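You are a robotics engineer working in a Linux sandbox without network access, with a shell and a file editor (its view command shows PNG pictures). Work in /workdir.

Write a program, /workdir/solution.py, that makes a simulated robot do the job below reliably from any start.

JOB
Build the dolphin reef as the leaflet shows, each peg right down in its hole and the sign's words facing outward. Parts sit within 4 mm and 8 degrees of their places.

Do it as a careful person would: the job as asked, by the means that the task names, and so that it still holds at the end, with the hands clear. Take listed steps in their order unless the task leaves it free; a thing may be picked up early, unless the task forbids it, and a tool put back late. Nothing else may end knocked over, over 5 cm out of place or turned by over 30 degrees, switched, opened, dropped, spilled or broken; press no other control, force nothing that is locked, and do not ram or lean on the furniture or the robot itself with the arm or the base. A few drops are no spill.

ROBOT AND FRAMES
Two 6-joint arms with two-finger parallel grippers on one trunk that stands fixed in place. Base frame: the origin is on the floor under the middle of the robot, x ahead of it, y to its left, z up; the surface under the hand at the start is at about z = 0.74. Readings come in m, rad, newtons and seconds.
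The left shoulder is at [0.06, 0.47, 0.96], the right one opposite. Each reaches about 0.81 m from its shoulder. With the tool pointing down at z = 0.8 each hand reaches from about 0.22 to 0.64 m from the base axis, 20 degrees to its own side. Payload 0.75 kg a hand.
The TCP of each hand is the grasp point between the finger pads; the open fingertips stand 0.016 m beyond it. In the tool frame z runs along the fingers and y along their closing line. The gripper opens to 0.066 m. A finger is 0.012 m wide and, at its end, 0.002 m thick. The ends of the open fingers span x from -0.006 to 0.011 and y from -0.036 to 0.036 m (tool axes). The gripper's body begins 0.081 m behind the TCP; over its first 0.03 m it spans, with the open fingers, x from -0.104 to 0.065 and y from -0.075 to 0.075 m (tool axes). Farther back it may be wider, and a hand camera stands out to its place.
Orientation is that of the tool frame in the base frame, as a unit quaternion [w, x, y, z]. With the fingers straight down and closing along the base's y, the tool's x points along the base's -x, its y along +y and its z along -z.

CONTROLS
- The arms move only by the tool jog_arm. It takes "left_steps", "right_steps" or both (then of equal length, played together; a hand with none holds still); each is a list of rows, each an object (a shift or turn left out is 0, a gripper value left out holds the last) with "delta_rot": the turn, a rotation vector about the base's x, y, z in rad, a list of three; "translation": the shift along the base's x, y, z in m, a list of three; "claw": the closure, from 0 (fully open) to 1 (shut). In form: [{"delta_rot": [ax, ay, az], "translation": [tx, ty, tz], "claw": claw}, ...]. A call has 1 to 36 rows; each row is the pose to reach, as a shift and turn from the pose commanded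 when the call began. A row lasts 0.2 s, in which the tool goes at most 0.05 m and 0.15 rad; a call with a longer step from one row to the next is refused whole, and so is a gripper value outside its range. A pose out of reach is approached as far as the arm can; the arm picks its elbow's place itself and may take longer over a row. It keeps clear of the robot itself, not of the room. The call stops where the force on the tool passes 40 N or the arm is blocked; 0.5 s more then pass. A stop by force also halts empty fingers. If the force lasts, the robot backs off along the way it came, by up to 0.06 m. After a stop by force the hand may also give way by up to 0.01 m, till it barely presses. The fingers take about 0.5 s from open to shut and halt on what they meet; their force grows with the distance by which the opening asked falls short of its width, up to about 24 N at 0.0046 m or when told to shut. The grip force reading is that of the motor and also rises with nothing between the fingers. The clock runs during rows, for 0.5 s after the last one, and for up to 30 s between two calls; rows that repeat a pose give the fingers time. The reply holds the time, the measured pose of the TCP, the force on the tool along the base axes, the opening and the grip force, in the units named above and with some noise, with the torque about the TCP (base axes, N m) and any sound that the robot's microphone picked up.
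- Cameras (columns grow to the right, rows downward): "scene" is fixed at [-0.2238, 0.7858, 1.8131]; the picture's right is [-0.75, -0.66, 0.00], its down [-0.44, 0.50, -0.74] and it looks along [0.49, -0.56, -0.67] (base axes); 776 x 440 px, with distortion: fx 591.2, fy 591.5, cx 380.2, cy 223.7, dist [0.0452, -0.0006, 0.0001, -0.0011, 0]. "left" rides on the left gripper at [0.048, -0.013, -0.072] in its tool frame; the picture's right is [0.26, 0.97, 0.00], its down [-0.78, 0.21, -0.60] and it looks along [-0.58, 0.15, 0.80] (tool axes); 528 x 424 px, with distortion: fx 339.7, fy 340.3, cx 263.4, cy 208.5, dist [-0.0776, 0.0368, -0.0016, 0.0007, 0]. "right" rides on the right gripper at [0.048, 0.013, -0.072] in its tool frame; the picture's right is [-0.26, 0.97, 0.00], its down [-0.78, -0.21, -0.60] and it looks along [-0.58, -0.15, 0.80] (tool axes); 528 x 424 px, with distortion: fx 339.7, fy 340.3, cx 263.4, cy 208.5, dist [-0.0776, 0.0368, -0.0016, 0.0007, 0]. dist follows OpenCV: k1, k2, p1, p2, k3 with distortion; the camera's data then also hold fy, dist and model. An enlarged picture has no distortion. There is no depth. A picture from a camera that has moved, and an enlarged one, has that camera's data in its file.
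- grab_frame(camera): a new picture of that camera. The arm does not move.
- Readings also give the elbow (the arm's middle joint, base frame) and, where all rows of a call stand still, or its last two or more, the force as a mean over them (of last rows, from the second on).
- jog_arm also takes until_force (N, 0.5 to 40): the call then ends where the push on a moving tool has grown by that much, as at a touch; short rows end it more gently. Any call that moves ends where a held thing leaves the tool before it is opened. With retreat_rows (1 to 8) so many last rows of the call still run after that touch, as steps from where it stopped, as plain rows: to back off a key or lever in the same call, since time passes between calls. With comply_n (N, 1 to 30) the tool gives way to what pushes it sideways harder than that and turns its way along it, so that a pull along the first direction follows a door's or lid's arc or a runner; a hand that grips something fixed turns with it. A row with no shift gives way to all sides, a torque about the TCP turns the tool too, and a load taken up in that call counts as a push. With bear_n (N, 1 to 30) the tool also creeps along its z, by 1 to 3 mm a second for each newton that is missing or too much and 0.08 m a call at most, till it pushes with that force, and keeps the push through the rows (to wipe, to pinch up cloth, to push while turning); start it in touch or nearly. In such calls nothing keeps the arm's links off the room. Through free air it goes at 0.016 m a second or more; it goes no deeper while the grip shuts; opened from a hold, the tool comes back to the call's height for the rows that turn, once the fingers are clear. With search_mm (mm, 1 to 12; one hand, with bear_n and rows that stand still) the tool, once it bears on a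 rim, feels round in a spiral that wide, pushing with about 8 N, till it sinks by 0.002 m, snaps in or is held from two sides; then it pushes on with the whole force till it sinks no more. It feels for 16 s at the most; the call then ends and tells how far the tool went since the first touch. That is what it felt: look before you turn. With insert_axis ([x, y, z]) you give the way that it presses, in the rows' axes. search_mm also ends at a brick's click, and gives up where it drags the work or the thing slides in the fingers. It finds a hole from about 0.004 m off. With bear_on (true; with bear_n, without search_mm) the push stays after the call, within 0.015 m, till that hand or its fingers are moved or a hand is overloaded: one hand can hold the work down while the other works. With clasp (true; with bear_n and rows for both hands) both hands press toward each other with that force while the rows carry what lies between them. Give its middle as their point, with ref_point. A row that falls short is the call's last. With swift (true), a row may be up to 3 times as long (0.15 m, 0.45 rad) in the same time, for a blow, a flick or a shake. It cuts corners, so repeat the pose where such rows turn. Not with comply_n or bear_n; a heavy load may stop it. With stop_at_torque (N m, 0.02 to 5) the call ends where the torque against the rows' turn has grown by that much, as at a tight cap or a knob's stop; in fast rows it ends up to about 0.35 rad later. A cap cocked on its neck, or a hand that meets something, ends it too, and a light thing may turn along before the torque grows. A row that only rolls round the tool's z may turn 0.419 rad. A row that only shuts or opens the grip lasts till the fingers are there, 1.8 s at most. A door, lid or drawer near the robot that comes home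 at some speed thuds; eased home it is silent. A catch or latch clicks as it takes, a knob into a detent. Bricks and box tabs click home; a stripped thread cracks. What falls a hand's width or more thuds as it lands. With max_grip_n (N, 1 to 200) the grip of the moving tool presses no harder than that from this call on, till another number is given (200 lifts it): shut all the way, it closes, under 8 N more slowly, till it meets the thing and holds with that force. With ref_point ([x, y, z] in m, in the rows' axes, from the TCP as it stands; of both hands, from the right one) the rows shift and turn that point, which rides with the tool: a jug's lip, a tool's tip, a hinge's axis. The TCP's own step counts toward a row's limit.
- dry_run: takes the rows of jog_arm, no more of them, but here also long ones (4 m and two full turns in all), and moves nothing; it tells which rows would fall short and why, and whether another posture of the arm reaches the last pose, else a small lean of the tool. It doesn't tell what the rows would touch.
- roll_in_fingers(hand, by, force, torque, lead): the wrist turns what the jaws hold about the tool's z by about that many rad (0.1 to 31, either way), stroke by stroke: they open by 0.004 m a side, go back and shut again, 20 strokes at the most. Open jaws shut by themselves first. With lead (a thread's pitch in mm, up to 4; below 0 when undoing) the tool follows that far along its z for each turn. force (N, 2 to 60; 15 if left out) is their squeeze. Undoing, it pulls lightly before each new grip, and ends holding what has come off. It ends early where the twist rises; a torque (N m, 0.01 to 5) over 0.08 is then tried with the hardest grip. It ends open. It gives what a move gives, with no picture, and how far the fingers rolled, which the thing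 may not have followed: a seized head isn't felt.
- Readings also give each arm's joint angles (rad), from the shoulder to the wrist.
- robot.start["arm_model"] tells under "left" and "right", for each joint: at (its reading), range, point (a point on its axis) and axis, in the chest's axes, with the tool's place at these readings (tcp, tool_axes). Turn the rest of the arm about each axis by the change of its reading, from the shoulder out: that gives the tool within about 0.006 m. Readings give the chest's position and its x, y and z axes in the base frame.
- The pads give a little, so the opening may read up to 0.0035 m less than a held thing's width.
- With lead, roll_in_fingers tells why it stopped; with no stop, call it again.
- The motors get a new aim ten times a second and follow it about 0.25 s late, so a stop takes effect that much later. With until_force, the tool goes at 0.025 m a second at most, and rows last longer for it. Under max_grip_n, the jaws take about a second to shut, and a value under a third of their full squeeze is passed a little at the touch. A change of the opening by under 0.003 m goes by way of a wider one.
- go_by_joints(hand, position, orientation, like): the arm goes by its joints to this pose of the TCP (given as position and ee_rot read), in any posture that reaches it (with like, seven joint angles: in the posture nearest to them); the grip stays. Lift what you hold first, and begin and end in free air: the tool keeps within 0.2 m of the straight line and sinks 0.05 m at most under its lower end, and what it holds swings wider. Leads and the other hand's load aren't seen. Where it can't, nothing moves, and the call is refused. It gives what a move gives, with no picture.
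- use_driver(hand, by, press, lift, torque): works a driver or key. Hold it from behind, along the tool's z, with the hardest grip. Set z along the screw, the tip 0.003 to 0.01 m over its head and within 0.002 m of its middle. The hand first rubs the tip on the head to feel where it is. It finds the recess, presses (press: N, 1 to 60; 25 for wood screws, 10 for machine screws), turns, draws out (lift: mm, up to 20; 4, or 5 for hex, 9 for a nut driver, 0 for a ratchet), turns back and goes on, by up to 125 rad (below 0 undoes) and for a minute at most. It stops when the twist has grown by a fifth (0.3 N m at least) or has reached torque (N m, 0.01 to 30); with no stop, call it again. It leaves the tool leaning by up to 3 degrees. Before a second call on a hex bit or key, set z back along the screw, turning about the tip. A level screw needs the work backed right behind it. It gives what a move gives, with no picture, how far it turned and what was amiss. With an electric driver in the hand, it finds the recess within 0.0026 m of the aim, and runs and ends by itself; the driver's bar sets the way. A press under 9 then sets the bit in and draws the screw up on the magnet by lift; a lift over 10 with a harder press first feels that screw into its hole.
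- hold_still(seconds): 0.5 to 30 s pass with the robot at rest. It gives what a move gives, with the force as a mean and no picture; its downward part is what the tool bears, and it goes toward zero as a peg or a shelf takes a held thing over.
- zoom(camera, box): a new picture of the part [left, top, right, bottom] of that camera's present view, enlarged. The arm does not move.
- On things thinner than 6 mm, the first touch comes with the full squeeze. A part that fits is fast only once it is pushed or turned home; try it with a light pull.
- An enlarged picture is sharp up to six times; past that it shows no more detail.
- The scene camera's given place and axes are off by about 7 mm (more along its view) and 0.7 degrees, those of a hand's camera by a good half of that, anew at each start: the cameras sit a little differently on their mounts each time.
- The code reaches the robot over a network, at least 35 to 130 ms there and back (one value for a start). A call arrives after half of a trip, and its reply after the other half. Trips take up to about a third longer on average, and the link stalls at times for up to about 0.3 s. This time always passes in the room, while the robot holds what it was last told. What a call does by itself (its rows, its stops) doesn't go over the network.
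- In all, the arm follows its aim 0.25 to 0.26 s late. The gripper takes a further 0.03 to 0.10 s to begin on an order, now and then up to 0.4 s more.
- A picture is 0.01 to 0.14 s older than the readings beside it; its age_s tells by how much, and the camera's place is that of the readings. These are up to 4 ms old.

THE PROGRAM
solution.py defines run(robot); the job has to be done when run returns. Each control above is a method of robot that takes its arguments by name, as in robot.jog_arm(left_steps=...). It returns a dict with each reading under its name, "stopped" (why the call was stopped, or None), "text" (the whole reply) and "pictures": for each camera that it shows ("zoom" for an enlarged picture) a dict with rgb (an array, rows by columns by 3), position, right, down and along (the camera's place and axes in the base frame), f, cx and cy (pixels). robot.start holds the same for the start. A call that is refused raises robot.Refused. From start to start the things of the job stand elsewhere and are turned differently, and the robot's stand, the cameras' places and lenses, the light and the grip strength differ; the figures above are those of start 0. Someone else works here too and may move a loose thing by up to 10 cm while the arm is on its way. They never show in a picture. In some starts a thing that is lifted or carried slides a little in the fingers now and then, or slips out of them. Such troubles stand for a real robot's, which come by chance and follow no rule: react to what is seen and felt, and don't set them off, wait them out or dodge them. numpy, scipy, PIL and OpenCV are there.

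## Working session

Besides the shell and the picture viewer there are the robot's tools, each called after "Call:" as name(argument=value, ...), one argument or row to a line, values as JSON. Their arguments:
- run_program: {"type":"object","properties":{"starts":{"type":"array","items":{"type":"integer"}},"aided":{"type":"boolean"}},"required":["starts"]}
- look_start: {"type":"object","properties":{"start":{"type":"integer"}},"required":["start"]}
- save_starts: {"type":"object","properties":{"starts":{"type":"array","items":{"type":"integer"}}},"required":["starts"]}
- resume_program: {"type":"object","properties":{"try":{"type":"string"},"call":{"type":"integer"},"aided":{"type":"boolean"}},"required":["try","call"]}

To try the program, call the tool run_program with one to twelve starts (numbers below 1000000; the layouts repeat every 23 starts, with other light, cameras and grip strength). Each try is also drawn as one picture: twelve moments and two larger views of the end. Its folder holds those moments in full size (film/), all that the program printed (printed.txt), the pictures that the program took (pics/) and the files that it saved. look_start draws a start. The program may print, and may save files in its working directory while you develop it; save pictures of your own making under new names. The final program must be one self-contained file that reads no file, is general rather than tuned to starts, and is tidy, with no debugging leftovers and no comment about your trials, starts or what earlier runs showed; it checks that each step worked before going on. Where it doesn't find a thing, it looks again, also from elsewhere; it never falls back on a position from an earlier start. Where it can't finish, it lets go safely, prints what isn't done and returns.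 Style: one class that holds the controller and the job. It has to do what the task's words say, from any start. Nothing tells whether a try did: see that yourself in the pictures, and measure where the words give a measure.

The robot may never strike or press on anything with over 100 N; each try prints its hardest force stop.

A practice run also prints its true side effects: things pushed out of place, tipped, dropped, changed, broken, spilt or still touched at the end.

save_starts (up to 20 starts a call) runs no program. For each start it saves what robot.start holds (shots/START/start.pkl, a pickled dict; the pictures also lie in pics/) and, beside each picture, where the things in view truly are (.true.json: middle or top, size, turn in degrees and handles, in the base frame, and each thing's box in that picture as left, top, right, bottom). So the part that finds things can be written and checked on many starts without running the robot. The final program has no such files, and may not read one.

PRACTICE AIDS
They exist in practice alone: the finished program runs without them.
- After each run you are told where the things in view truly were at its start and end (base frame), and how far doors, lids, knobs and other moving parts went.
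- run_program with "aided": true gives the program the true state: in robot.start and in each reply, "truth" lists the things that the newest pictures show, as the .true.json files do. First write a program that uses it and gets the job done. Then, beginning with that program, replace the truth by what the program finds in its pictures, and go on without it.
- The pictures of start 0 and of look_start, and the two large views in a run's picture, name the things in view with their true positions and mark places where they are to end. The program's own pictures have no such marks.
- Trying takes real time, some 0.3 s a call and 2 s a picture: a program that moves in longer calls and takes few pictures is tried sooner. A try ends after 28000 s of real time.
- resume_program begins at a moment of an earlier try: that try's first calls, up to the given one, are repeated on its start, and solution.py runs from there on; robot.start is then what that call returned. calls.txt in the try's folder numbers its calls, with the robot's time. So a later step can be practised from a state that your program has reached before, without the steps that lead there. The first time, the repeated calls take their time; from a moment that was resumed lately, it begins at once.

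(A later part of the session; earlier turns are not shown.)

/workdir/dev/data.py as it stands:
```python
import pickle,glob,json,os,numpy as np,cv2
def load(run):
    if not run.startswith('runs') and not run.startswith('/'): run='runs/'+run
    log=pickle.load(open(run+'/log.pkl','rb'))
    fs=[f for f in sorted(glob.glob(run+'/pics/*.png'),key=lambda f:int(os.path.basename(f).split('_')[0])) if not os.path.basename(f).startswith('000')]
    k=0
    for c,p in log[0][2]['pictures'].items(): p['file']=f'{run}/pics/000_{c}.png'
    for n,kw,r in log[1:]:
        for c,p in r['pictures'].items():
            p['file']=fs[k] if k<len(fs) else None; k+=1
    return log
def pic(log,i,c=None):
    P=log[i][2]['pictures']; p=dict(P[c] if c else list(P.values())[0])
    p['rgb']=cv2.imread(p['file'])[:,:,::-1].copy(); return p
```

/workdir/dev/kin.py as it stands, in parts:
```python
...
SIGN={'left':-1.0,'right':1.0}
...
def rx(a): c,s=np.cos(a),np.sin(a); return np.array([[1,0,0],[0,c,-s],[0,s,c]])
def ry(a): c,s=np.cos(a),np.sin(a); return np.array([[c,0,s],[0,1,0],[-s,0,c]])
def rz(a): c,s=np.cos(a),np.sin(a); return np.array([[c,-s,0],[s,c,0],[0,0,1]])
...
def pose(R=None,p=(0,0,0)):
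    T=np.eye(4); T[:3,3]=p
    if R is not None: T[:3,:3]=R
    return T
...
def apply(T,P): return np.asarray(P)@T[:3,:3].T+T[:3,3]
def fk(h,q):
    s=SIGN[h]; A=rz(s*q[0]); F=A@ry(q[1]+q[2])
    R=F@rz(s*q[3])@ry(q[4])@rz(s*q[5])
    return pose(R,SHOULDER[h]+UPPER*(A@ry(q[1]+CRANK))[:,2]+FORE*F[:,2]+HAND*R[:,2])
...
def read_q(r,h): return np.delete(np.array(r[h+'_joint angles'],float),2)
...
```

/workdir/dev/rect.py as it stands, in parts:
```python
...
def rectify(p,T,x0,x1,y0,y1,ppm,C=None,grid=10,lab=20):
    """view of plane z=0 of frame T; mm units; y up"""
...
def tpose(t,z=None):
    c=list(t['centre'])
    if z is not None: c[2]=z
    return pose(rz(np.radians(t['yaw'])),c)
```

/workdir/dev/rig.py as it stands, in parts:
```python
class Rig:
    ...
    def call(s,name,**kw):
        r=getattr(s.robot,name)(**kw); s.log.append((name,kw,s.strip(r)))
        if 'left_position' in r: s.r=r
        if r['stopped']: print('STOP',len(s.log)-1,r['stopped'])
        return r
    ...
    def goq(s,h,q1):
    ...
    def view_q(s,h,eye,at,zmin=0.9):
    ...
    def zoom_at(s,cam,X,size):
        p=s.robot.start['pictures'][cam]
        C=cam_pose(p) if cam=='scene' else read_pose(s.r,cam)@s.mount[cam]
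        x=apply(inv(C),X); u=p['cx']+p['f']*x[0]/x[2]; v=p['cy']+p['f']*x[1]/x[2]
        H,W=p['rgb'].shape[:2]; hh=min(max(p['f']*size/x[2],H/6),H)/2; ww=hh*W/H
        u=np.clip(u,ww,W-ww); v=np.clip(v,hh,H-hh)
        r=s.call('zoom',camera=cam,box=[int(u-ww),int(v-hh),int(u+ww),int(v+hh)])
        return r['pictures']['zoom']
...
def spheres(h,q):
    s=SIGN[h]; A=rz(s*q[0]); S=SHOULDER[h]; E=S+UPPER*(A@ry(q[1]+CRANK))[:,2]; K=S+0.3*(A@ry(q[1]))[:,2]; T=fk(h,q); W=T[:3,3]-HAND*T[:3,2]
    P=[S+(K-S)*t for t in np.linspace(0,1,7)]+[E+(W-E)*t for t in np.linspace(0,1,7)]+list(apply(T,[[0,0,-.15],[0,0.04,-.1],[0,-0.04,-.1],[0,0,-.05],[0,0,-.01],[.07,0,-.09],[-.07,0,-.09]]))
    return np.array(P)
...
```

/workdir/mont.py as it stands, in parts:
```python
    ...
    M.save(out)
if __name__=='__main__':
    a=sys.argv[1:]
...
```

View /workdir/tmp/m.png

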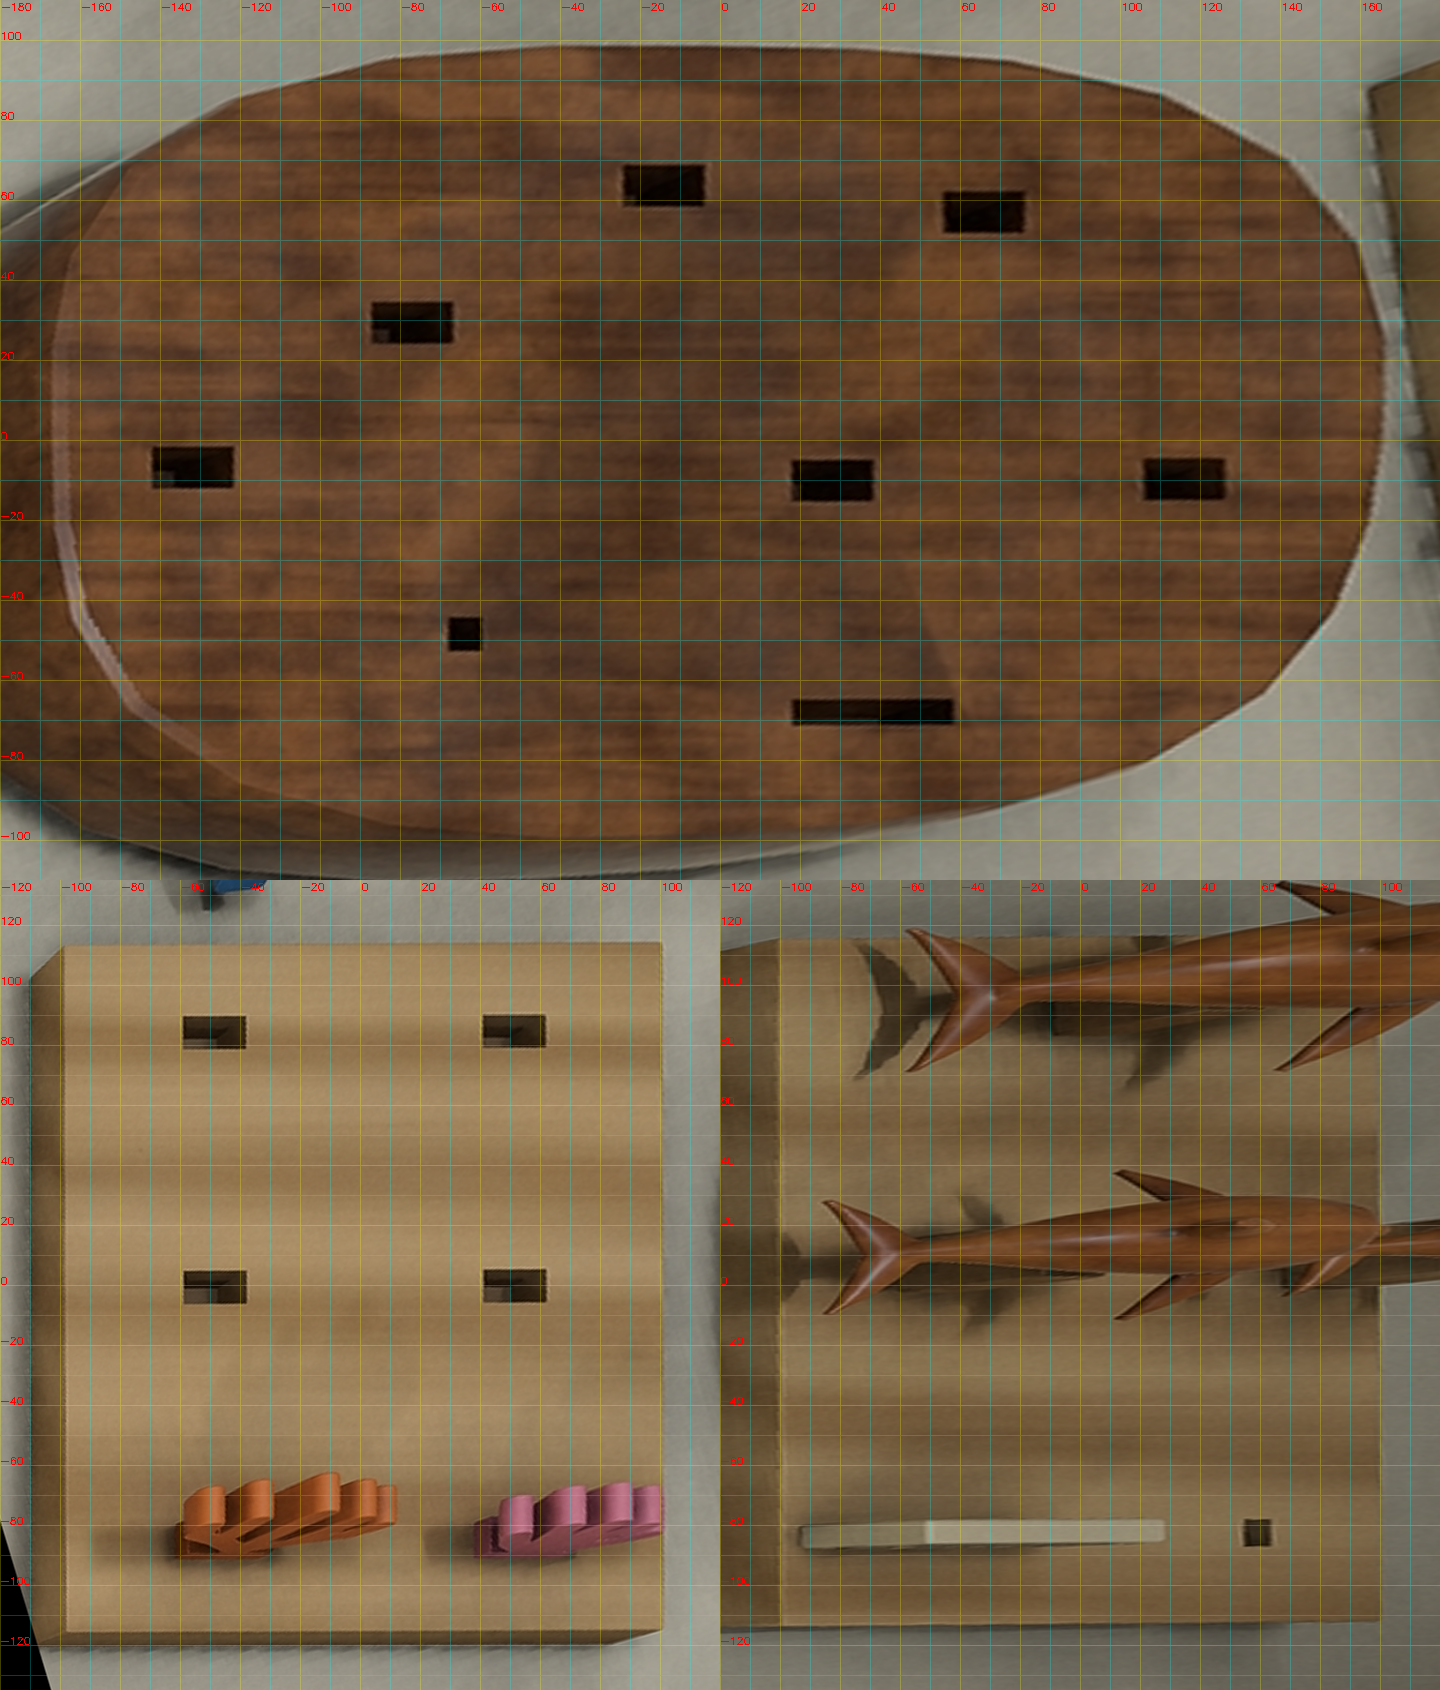

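```bash
cd /workdir; cat > dev/e3.py <<'EOF'
HOME={'left':np.array([-0.6,0.0,1.5,0,1.4,0]),'right':np.array([0.25,-0.3,1.7,0,1.5,0])}
def body(h,q):
    T=fk(h,q)
    return np.vstack([spheres(h,q)[7:],apply(T,[[0,y,z] for y in(-.04,.04) for z in (0,-.04)]+[[x,y,-.1] for x in (-.09,.08) for y in (-.05,.05)])])
def clear(g,h,q):
    P=body(h,q)
    if P[:,2].min()<0.785 or P[:,1].min()<-0.58: return False
    if np.any((P[:,0]>0.63+(P[:,2]-0.74)*0.4)&(P[:,2]<1.06)): return False
    if np.any((P[:,0]<0.2)&(P[:,2]<0.88)): return False
    for n,t in g.truth.items():
        Q=np.abs((P-t['centre'])@rz(np.radians(t['yaw'])))-np.array(t['size'])/2
        if t['tilt']: Q=np.abs(P-t['centre'])-[.07,.07,.03]
        if np.linalg.norm(np.maximum(Q,0),axis=1).min()<0.045: return False
    return True
def free(g,h,a,b): return all(clear(g,h,a+(b-a)*t) for t in np.linspace(0,1,25)[1:])
def route(g,h,q):
    q0=read_q(g.r,h)
    if free(g,h,q0,q): return [q]
    for k in (0.3,0.6):
        a=q0-[0,k,0,0,0,0]; b=q-[0,k,0,0,0,0]; a[1]=max(a[1],-0.3); b[1]=max(b[1],-0.3)
        if free(g,h,q0,a) and free(g,h,a,b) and free(g,h,b,q): return [a,b,q]
def main(g):
    for h in SIGN: g.goq(h,HOME[h])
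    r=g.call('grab_frame',camera='scene')
    for t in r['truth']:
        n=t['name']
        if n=='drying board': n+=' L' if t['centre'][1]>0 else ' R'
        g.truth[n]=t
    B=np.array(g.truth['reef base']['centre']); idx=[]
    for X,s in ((B,0.3),([0.52,0.27,0.77],0.35),([0.52,-0.38,0.77],0.35)): g.zoom_at('scene',np.array(X),s)
    tw=g.truth['tall wave']['centre']
    if abs(tw[0]-0.29)<0.005: jobs=[('tall wave',8),('medium wave',9),('pegged turtle',6)]
    elif abs(tw[0]-0.535)<0.005: jobs=[('green seaweed',8),('short wave',9),('pegged turtle',8)]
    else: jobs=[('orange coral',5),('pink coral',5),('title sign',3),('large leaping dolphin',6),('medium leaping dolphin',6),('small leaping dolphin',6)]
    for n,cnt in jobs:
        t=g.truth[n]; X=np.array(t['centre']); cand=[]
        for el in (12,25,45,80):
            for az in range(0,360,30):
                d=rz(np.radians(az+t['yaw']))@ry(-np.radians(el))[:,0]; got=False
                for dist in (0.2,0.26):
                    for h in (['left','right'] if X[1]>0 else ['right','left']):
                        if got: continue
                        q=g.view_q(h,X+dist*d,X,0.79)
                        if q is not None and clear(g,h,q): cand.append((d,h,q,el,az)); got=True
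        nrm=rz(np.radians(t['yaw']))[:,1]
        ch=[max(cand,key=lambda c:abs(c[0]@nrm))]
        while len(ch)<min(cnt,len(cand)): ch.append(min(cand,key=lambda c:max(c[0]@o[0] for o in ch)))
        for h in SIGN:
            for d,hh,q,el,az in ch:
                if hh!=h: continue
                R=route(g,h,q)
                if R is None: continue
                for w in R: g.goq(h,w)
                g.call('zoom',camera=h,box=[0,0,528,424]); g.zoom_at(h,X,max(t['size'])*1.1+0.035); idx.append((n,h,el,az,len(g.log)-1))
            if np.abs(read_q(g.r,h)-HOME[h]).max()>0.1:
                for w in route(g,h,HOME[h]) or [HOME[h]]: g.goq(h,w)
    pickle.dump((idx,g.truth),open('idx.pkl','wb'))
EOF
cat dev/kin.py dev/rig.py dev/e3.py > solution.py
```

```text
(no output)
```

Call:
run_program(
  starts=[4,7,8],
  aided=true,
)

```text
start 4: the program ran to its end; ended at 220 s after 126 calls; force stops 0; side effects: none; picture: runs/006_start4/film.png
truly, at the start (base frame, m): orange coral middle [0.464, 0.231, 0.779], turned -88.0 degrees; pink coral middle [0.468, 0.131, 0.774], turned -88.0 degrees; green seaweed middle [0.57, 0.34, 0.781], turned -33.0 degrees; tall wave middle [0.29, 0.075, 0.809], turned 43.0 degrees; medium wave middle [0.396, -0.026, 0.792], turned -122.0 degrees; short wave middle [0.727, 0.293, 0.775], turned -13.0 degrees; pegged turtle middle [0.264, -0.206, 0.759], turned 53.0 degrees; title sign middle [0.482, -0.406, 0.766], turned -90.0 degrees; large leaping dolphin middle [0.657, -0.455, 0.804], turned -90.0 degrees; medium leaping dolphin middle [0.572, -0.405, 0.802], turned -90.0 degrees; small leaping dolphin middle [0.571, -0.534, 0.798], turned -90.0 degrees; drying board middle [0.551, 0.184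, 0.75], turned -88.0 degrees; reef base middle [0.548, -0.108, 0.761], turned -90.0 degrees
truly, at the end (base frame, m): orange coral middle [0.464, 0.231, 0.779], turned -88.0 degrees; pink coral middle [0.468, 0.131, 0.774], turned -88.0 degrees; green seaweed middle [0.57, 0.34, 0.781], turned -33.0 degrees; tall wave middle [0.29, 0.075, 0.809], turned 43.0 degrees; medium wave middle [0.396, -0.026, 0.792], turned -122.0 degrees; short wave middle [0.727, 0.293, 0.775], turned -13.0 degrees; pegged turtle middle [0.264, -0.206, 0.759], turned 53.0 degrees; title sign middle [0.482, -0.406, 0.766], turned -90.0 degrees; large leaping dolphin middle [0.657, -0.455, 0.804], turned -90.0 degrees; medium leaping dolphin middle [0.572, -0.405, 0.802], turned -90.0 degrees; small leaping dolphin middle [0.571, -0.534, 0.798], turned -90.0 degrees; side fin middle [0.459, 0.517, 0.748], turned -90.0 degrees; drying board middle [0.567, -0.465, 0.764], turned -90.0 degrees; hammer snout middle [0.459, 0.434, 0.747], turned -84.0 degrees; peg block middle [0.604, 0.51, 0.753], turned -90.0 degrees; hinge pin middle [0.578, 0.444, 0.761], turned -90.0 degrees
real 171.21676230430603

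start 7: the program ran to its end; ended at 200 s after 117 calls; force stops 0; side effects: none; picture: runs/006_start7/film.png
truly, at the start (base frame, m): orange coral middle [0.396, 0.379, 0.779], turned -98.0 degrees; pink coral middle [0.383, 0.279, 0.774], turned -98.0 degrees; green seaweed middle [0.37, 0.082, 0.781], turned -47.0 degrees; tall wave middle [0.535, 0.508, 0.749], turned -179.0 degrees; medium wave middle [0.357, 0.006, 0.792], turned 144.0 degrees; short wave middle [0.452, 0.186, 0.775], turned 177.0 degrees; pegged turtle middle [0.373, -0.155, 0.759], turned -68.0 degrees; title sign middle [0.444, -0.296, 0.766], turned -101.0 degrees; large leaping dolphin middle [0.607, -0.375, 0.804], turned -101.0 degrees; medium leaping dolphin middle [0.532, -0.31, 0.802], turned -101.0 degrees; small leaping dolphin middle [0.508, -0.438, 0.798], turned -101.0 degrees; reef base middle [0.548, -0.008, 0.761], turned -90.0 degrees; drying board middle [0.516, -0.368, 0.764], turned -101.0 degrees; drying board middle [0.474, 0.318, 0.75], turned -98.0 degrees
truly, at the end (base frame, m): orange coral middle [0.396, 0.379, 0.779], turned -98.0 degrees; pink coral middle [0.383, 0.279, 0.774], turned -98.0 degrees; green seaweed middle [0.37, 0.082, 0.781], turned -47.0 degrees; tall wave middle [0.535, 0.508, 0.749], turned -179.0 degrees; medium wave middle [0.357, 0.006, 0.792], turned 144.0 degrees; short wave middle [0.452, 0.186, 0.775], turned 177.0 degrees; pegged turtle middle [0.373, -0.155, 0.759], turned -68.0 degrees; title sign middle [0.444, -0.296, 0.766], turned -101.0 degrees; large leaping dolphin middle [0.607, -0.375, 0.804], turned -101.0 degrees; medium leaping dolphin middle [0.532, -0.31, 0.802], turned -101.0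 degrees; small leaping dolphin middle [0.508, -0.438, 0.798], turned -101.0 degrees; side fin middle [0.464, 0.702, 0.748], turned -90.0 degrees; side fin middle [0.459, 0.617, 0.748], turned -90.0 degrees; hinge pin middle [0.578, 0.676, 0.761], turned -90.0 degrees; hinge pin middle [0.578, 0.632, 0.761], turned -90.0 degrees; hammer snout middle [0.455, 0.532, 0.747], turned -86.0 degrees
real 163.9742693901062

start 8: the program ran to its end; ended at 287 s after 160 calls; force stops 0; side effects: none; picture: runs/006_start8/film.png
truly, at the start (base frame, m): orange coral middle [0.504, 0.3, 0.779], turned -90.0 degrees; pink coral middle [0.504, 0.2, 0.774], turned -90.0 degrees; green seaweed middle [0.41, 0.101, 0.781], turned -179.0 degrees; tall wave middle [0.773, 0.356, 0.809], turned -47.0 degrees; medium wave middle [0.754, 0.29, 0.792], turned 6.0 degrees; short wave middle [0.338, 0.335, 0.775], turned -122.0 degrees; pegged turtle middle [0.39, -0.305, 0.759], turned -134.0 degrees; title sign middle [0.519, -0.356, 0.766], turned -81.0 degrees; large leaping dolphin middle [0.699, -0.375, 0.804], turned -81.0 degrees; medium leaping dolphin middle [0.607, -0.34, 0.802], turned -81.0 degrees; small leaping dolphin middle [0.628, -0.468, 0.798], turned -81.0 degrees; reef base middle [0.598, -0.058, 0.761], turned -90.0 degrees; drying board middle [0.589, 0.25, 0.75], turned -90.0 degrees; drying board middle [0.612, -0.4, 0.764], turned -81.0 degrees
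truly, at the end (base frame, m): pink coral middle [0.504, 0.2, 0.774], turned -90.0 degrees; green seaweed middle [0.41, 0.101, 0.781], turned -179.0 degrees; tall wave middle [0.773, 0.356, 0.809], turned -47.0 degrees; medium wave middle [0.754, 0.29, 0.792], turned 6.0 degrees; short wave middle [0.338, 0.335, 0.775], turned -122.0 degrees; pegged turtle middle [0.39, -0.305, 0.759], turned -134.0 degrees; title sign middle [0.519, -0.356, 0.766], turned -81.0 degrees; large leaping dolphin middle [0.699, -0.375, 0.804], turned -81.0 degrees; medium leaping dolphin middle [0.607, -0.34, 0.802], turned -81.0 degrees; small leaping dolphin middle [0.628, -0.468, 0.798], turned -81.0 degrees; hammer snout middle [0.509, 0.484, 0.747], turned -84.0 degrees; large back fin middle [0.682, 0.6, 0.782], turned -90.0 degrees; drying board middle [0.612, -0.4, 0.764], turned -81.0 degrees; peg block middle [0.654, 0.56, 0.753], turned -90.0 degrees; hinge pin middle [0.628, 0.494, 0.761], turned -90.0 degrees
real 226.68220567703247
```

```bash
cd /workdir; cat > dev/show3.py <<'EOF'
import sys; sys.path.insert(0,'dev')
from rect import *
def upright(p,s=300):
    im=p['rgb'][:,:,::-1]; a=np.degrees(np.arctan2(p['right'][2],-p['down'][2]))
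    M=cv2.getRotationMatrix2D((264,212),a,s/440); M[:,2]+=np.array([s/2-264,s/2-212]); return cv2.warpAffine(cv2.GaussianBlur(im,(0,0),0.5),M,(s,s))
def sheet(ims,cols):
    ims=ims+[ims[0]*0]*(-len(ims)%cols); return np.vstack([np.hstack(ims[i:i+cols]) for i in range(0,len(ims),cols)])
if __name__=='__main__':
    ims=[]
    for R in sys.argv[2:]:
        idx,T=pickle.load(open('runs/'+R+'/idx.pkl','rb')); L=load(R)
        for n,h,el,az,i in idx:
            im=upright(pic(L,i),260); cv2.putText(im,f'{i} {h[0]} {el} {az}',(2,12),0,0.45,(0,0,255),1); ims.append(im)
    cv2.imwrite(sys.argv[1],sheet(ims,7))
EOF
python3 dev/show3.py tmp/m.png 006_start4 006_start7; python3 dev/show3.py tmp/m2.png 006_start8
```

```text
(no output)
```

View /workdir/tmp/m.png

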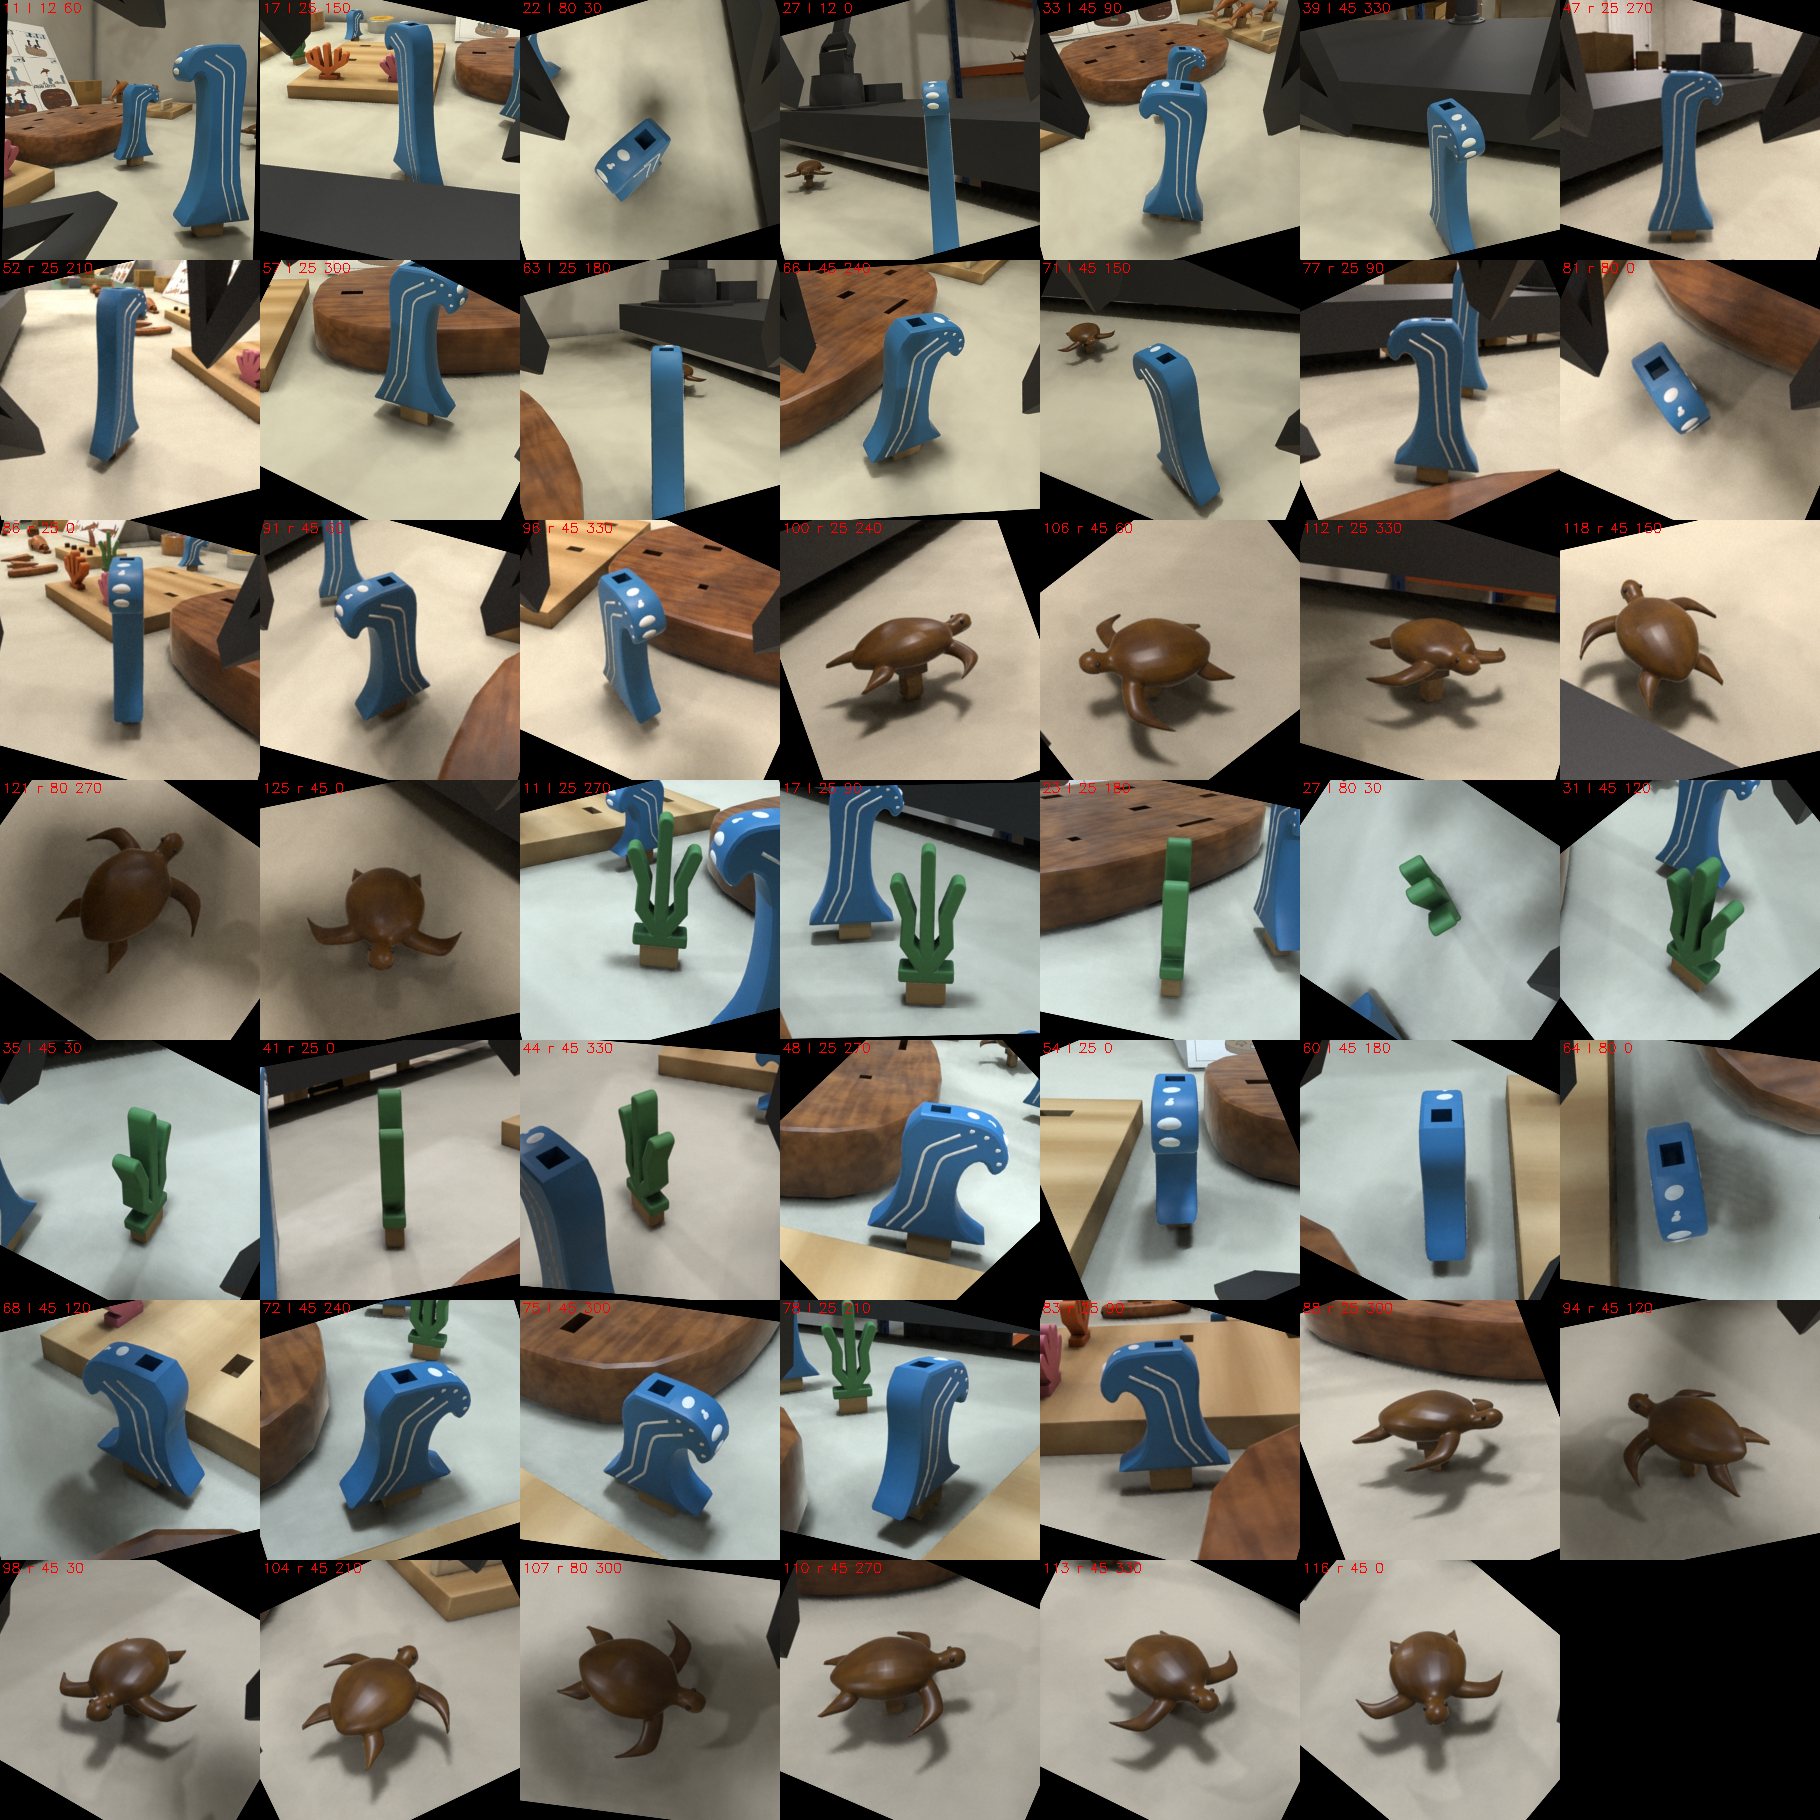

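View /workdir/tmp/m2.png

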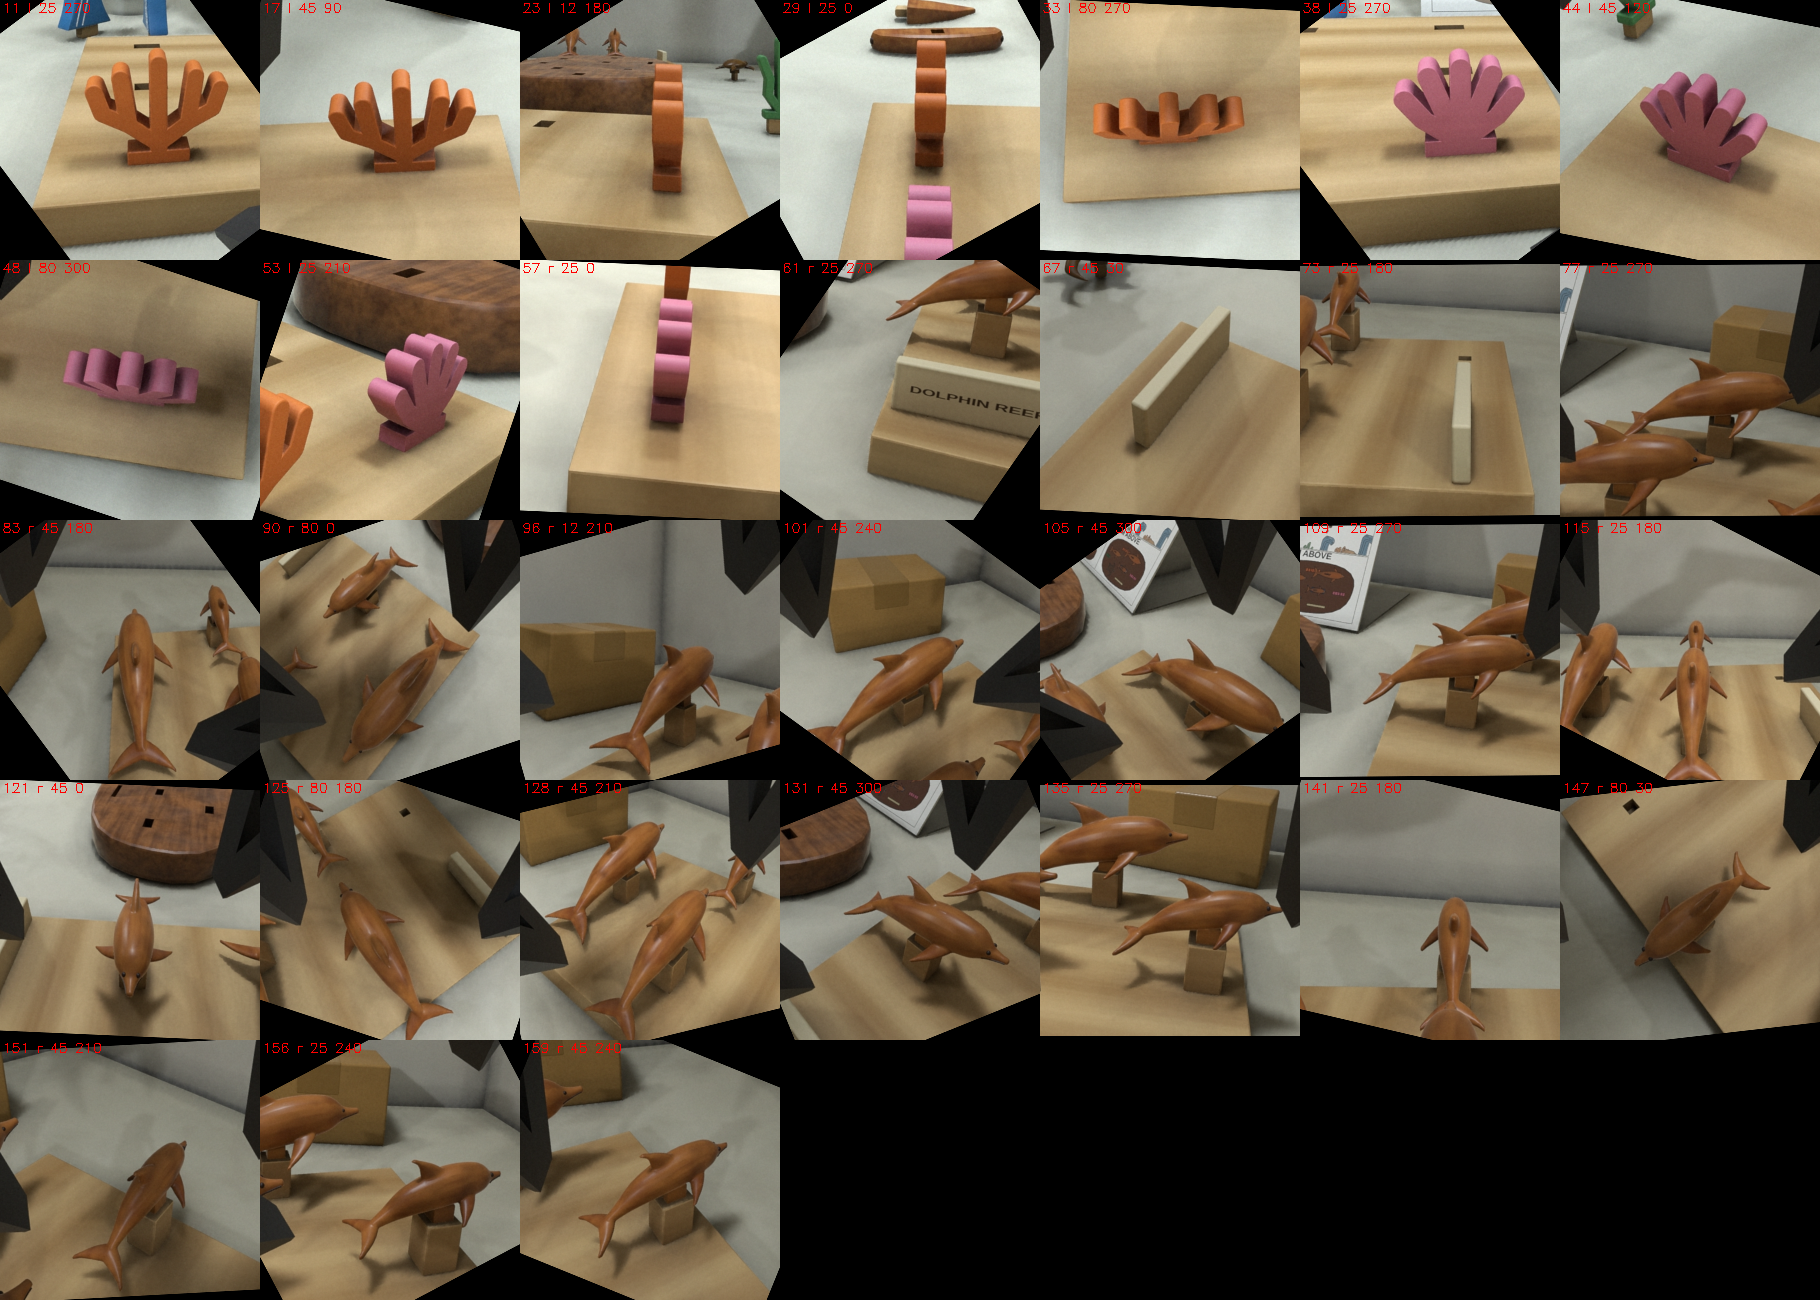

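```bash
cd /workdir; cat > dev/r2.py <<'EOF'
import sys; sys.path.insert(0,'dev')
from rect import *
def get(R,i,n,yoff,box,ppm,top=None):
    idx,T=pickle.load(open('runs/006_start%d/idx.pkl'%R,'rb')); L=load('006_start%d'%R); t=T[n]
    z0=t['foot_top_z'][0]+0.013 if 'dolphin' not in n else 0.788
    F=tpose(t,z0)@(pose(rx(np.pi/2),[0,yoff,0]) if top is None else pose(None,[0,0,top]))
    im=rectify(pic(L,i),F,*box,ppm,grid=5,lab=10); return im
def row(ims):
    h=max(i.shape[0] for i in ims); im=np.hstack([np.pad(i,((0,h-i.shape[0]),(0,0),(0,0))) for i in ims]); return np.pad(im,((0,0),(0,1800-im.shape[1]),(0,0)))
a=row([get(8,11,'orange coral',-.006,(-38,38,-8,60),8),get(8,38,'pink coral',-.006,(-25,45,-8,60),8),get(7,11,'green seaweed',-.006,(-30,35,-20,75),7)])
b=row([get(7,48,'short wave',-.009,(-35,50,-20,70),7),get(4,77,'medium wave',.009,(-45,40,-20,100),6),get(4,47,'tall wave',-.009,(-40,45,-20,135),6)])
cv2.imwrite('tmp/m.png',np.vstack([a,b]))
a=row([get(8,109,'medium leaping dolphin',0,(-70,75,-30,50),7),get(7,88,'pegged turtle',0,(-45,45,-25,40),8)])
b=row([get(8,125,'medium leaping dolphin',0,(-70,75,-40,40),7,0.012),get(7,107,'pegged turtle',0,(-45,45,-45,45),8,0.01)])
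cv2.imwrite('tmp/m2.png',np.vstack([a,b]))
EOF
python3 dev/r2.py
```

```text
(no output)
```

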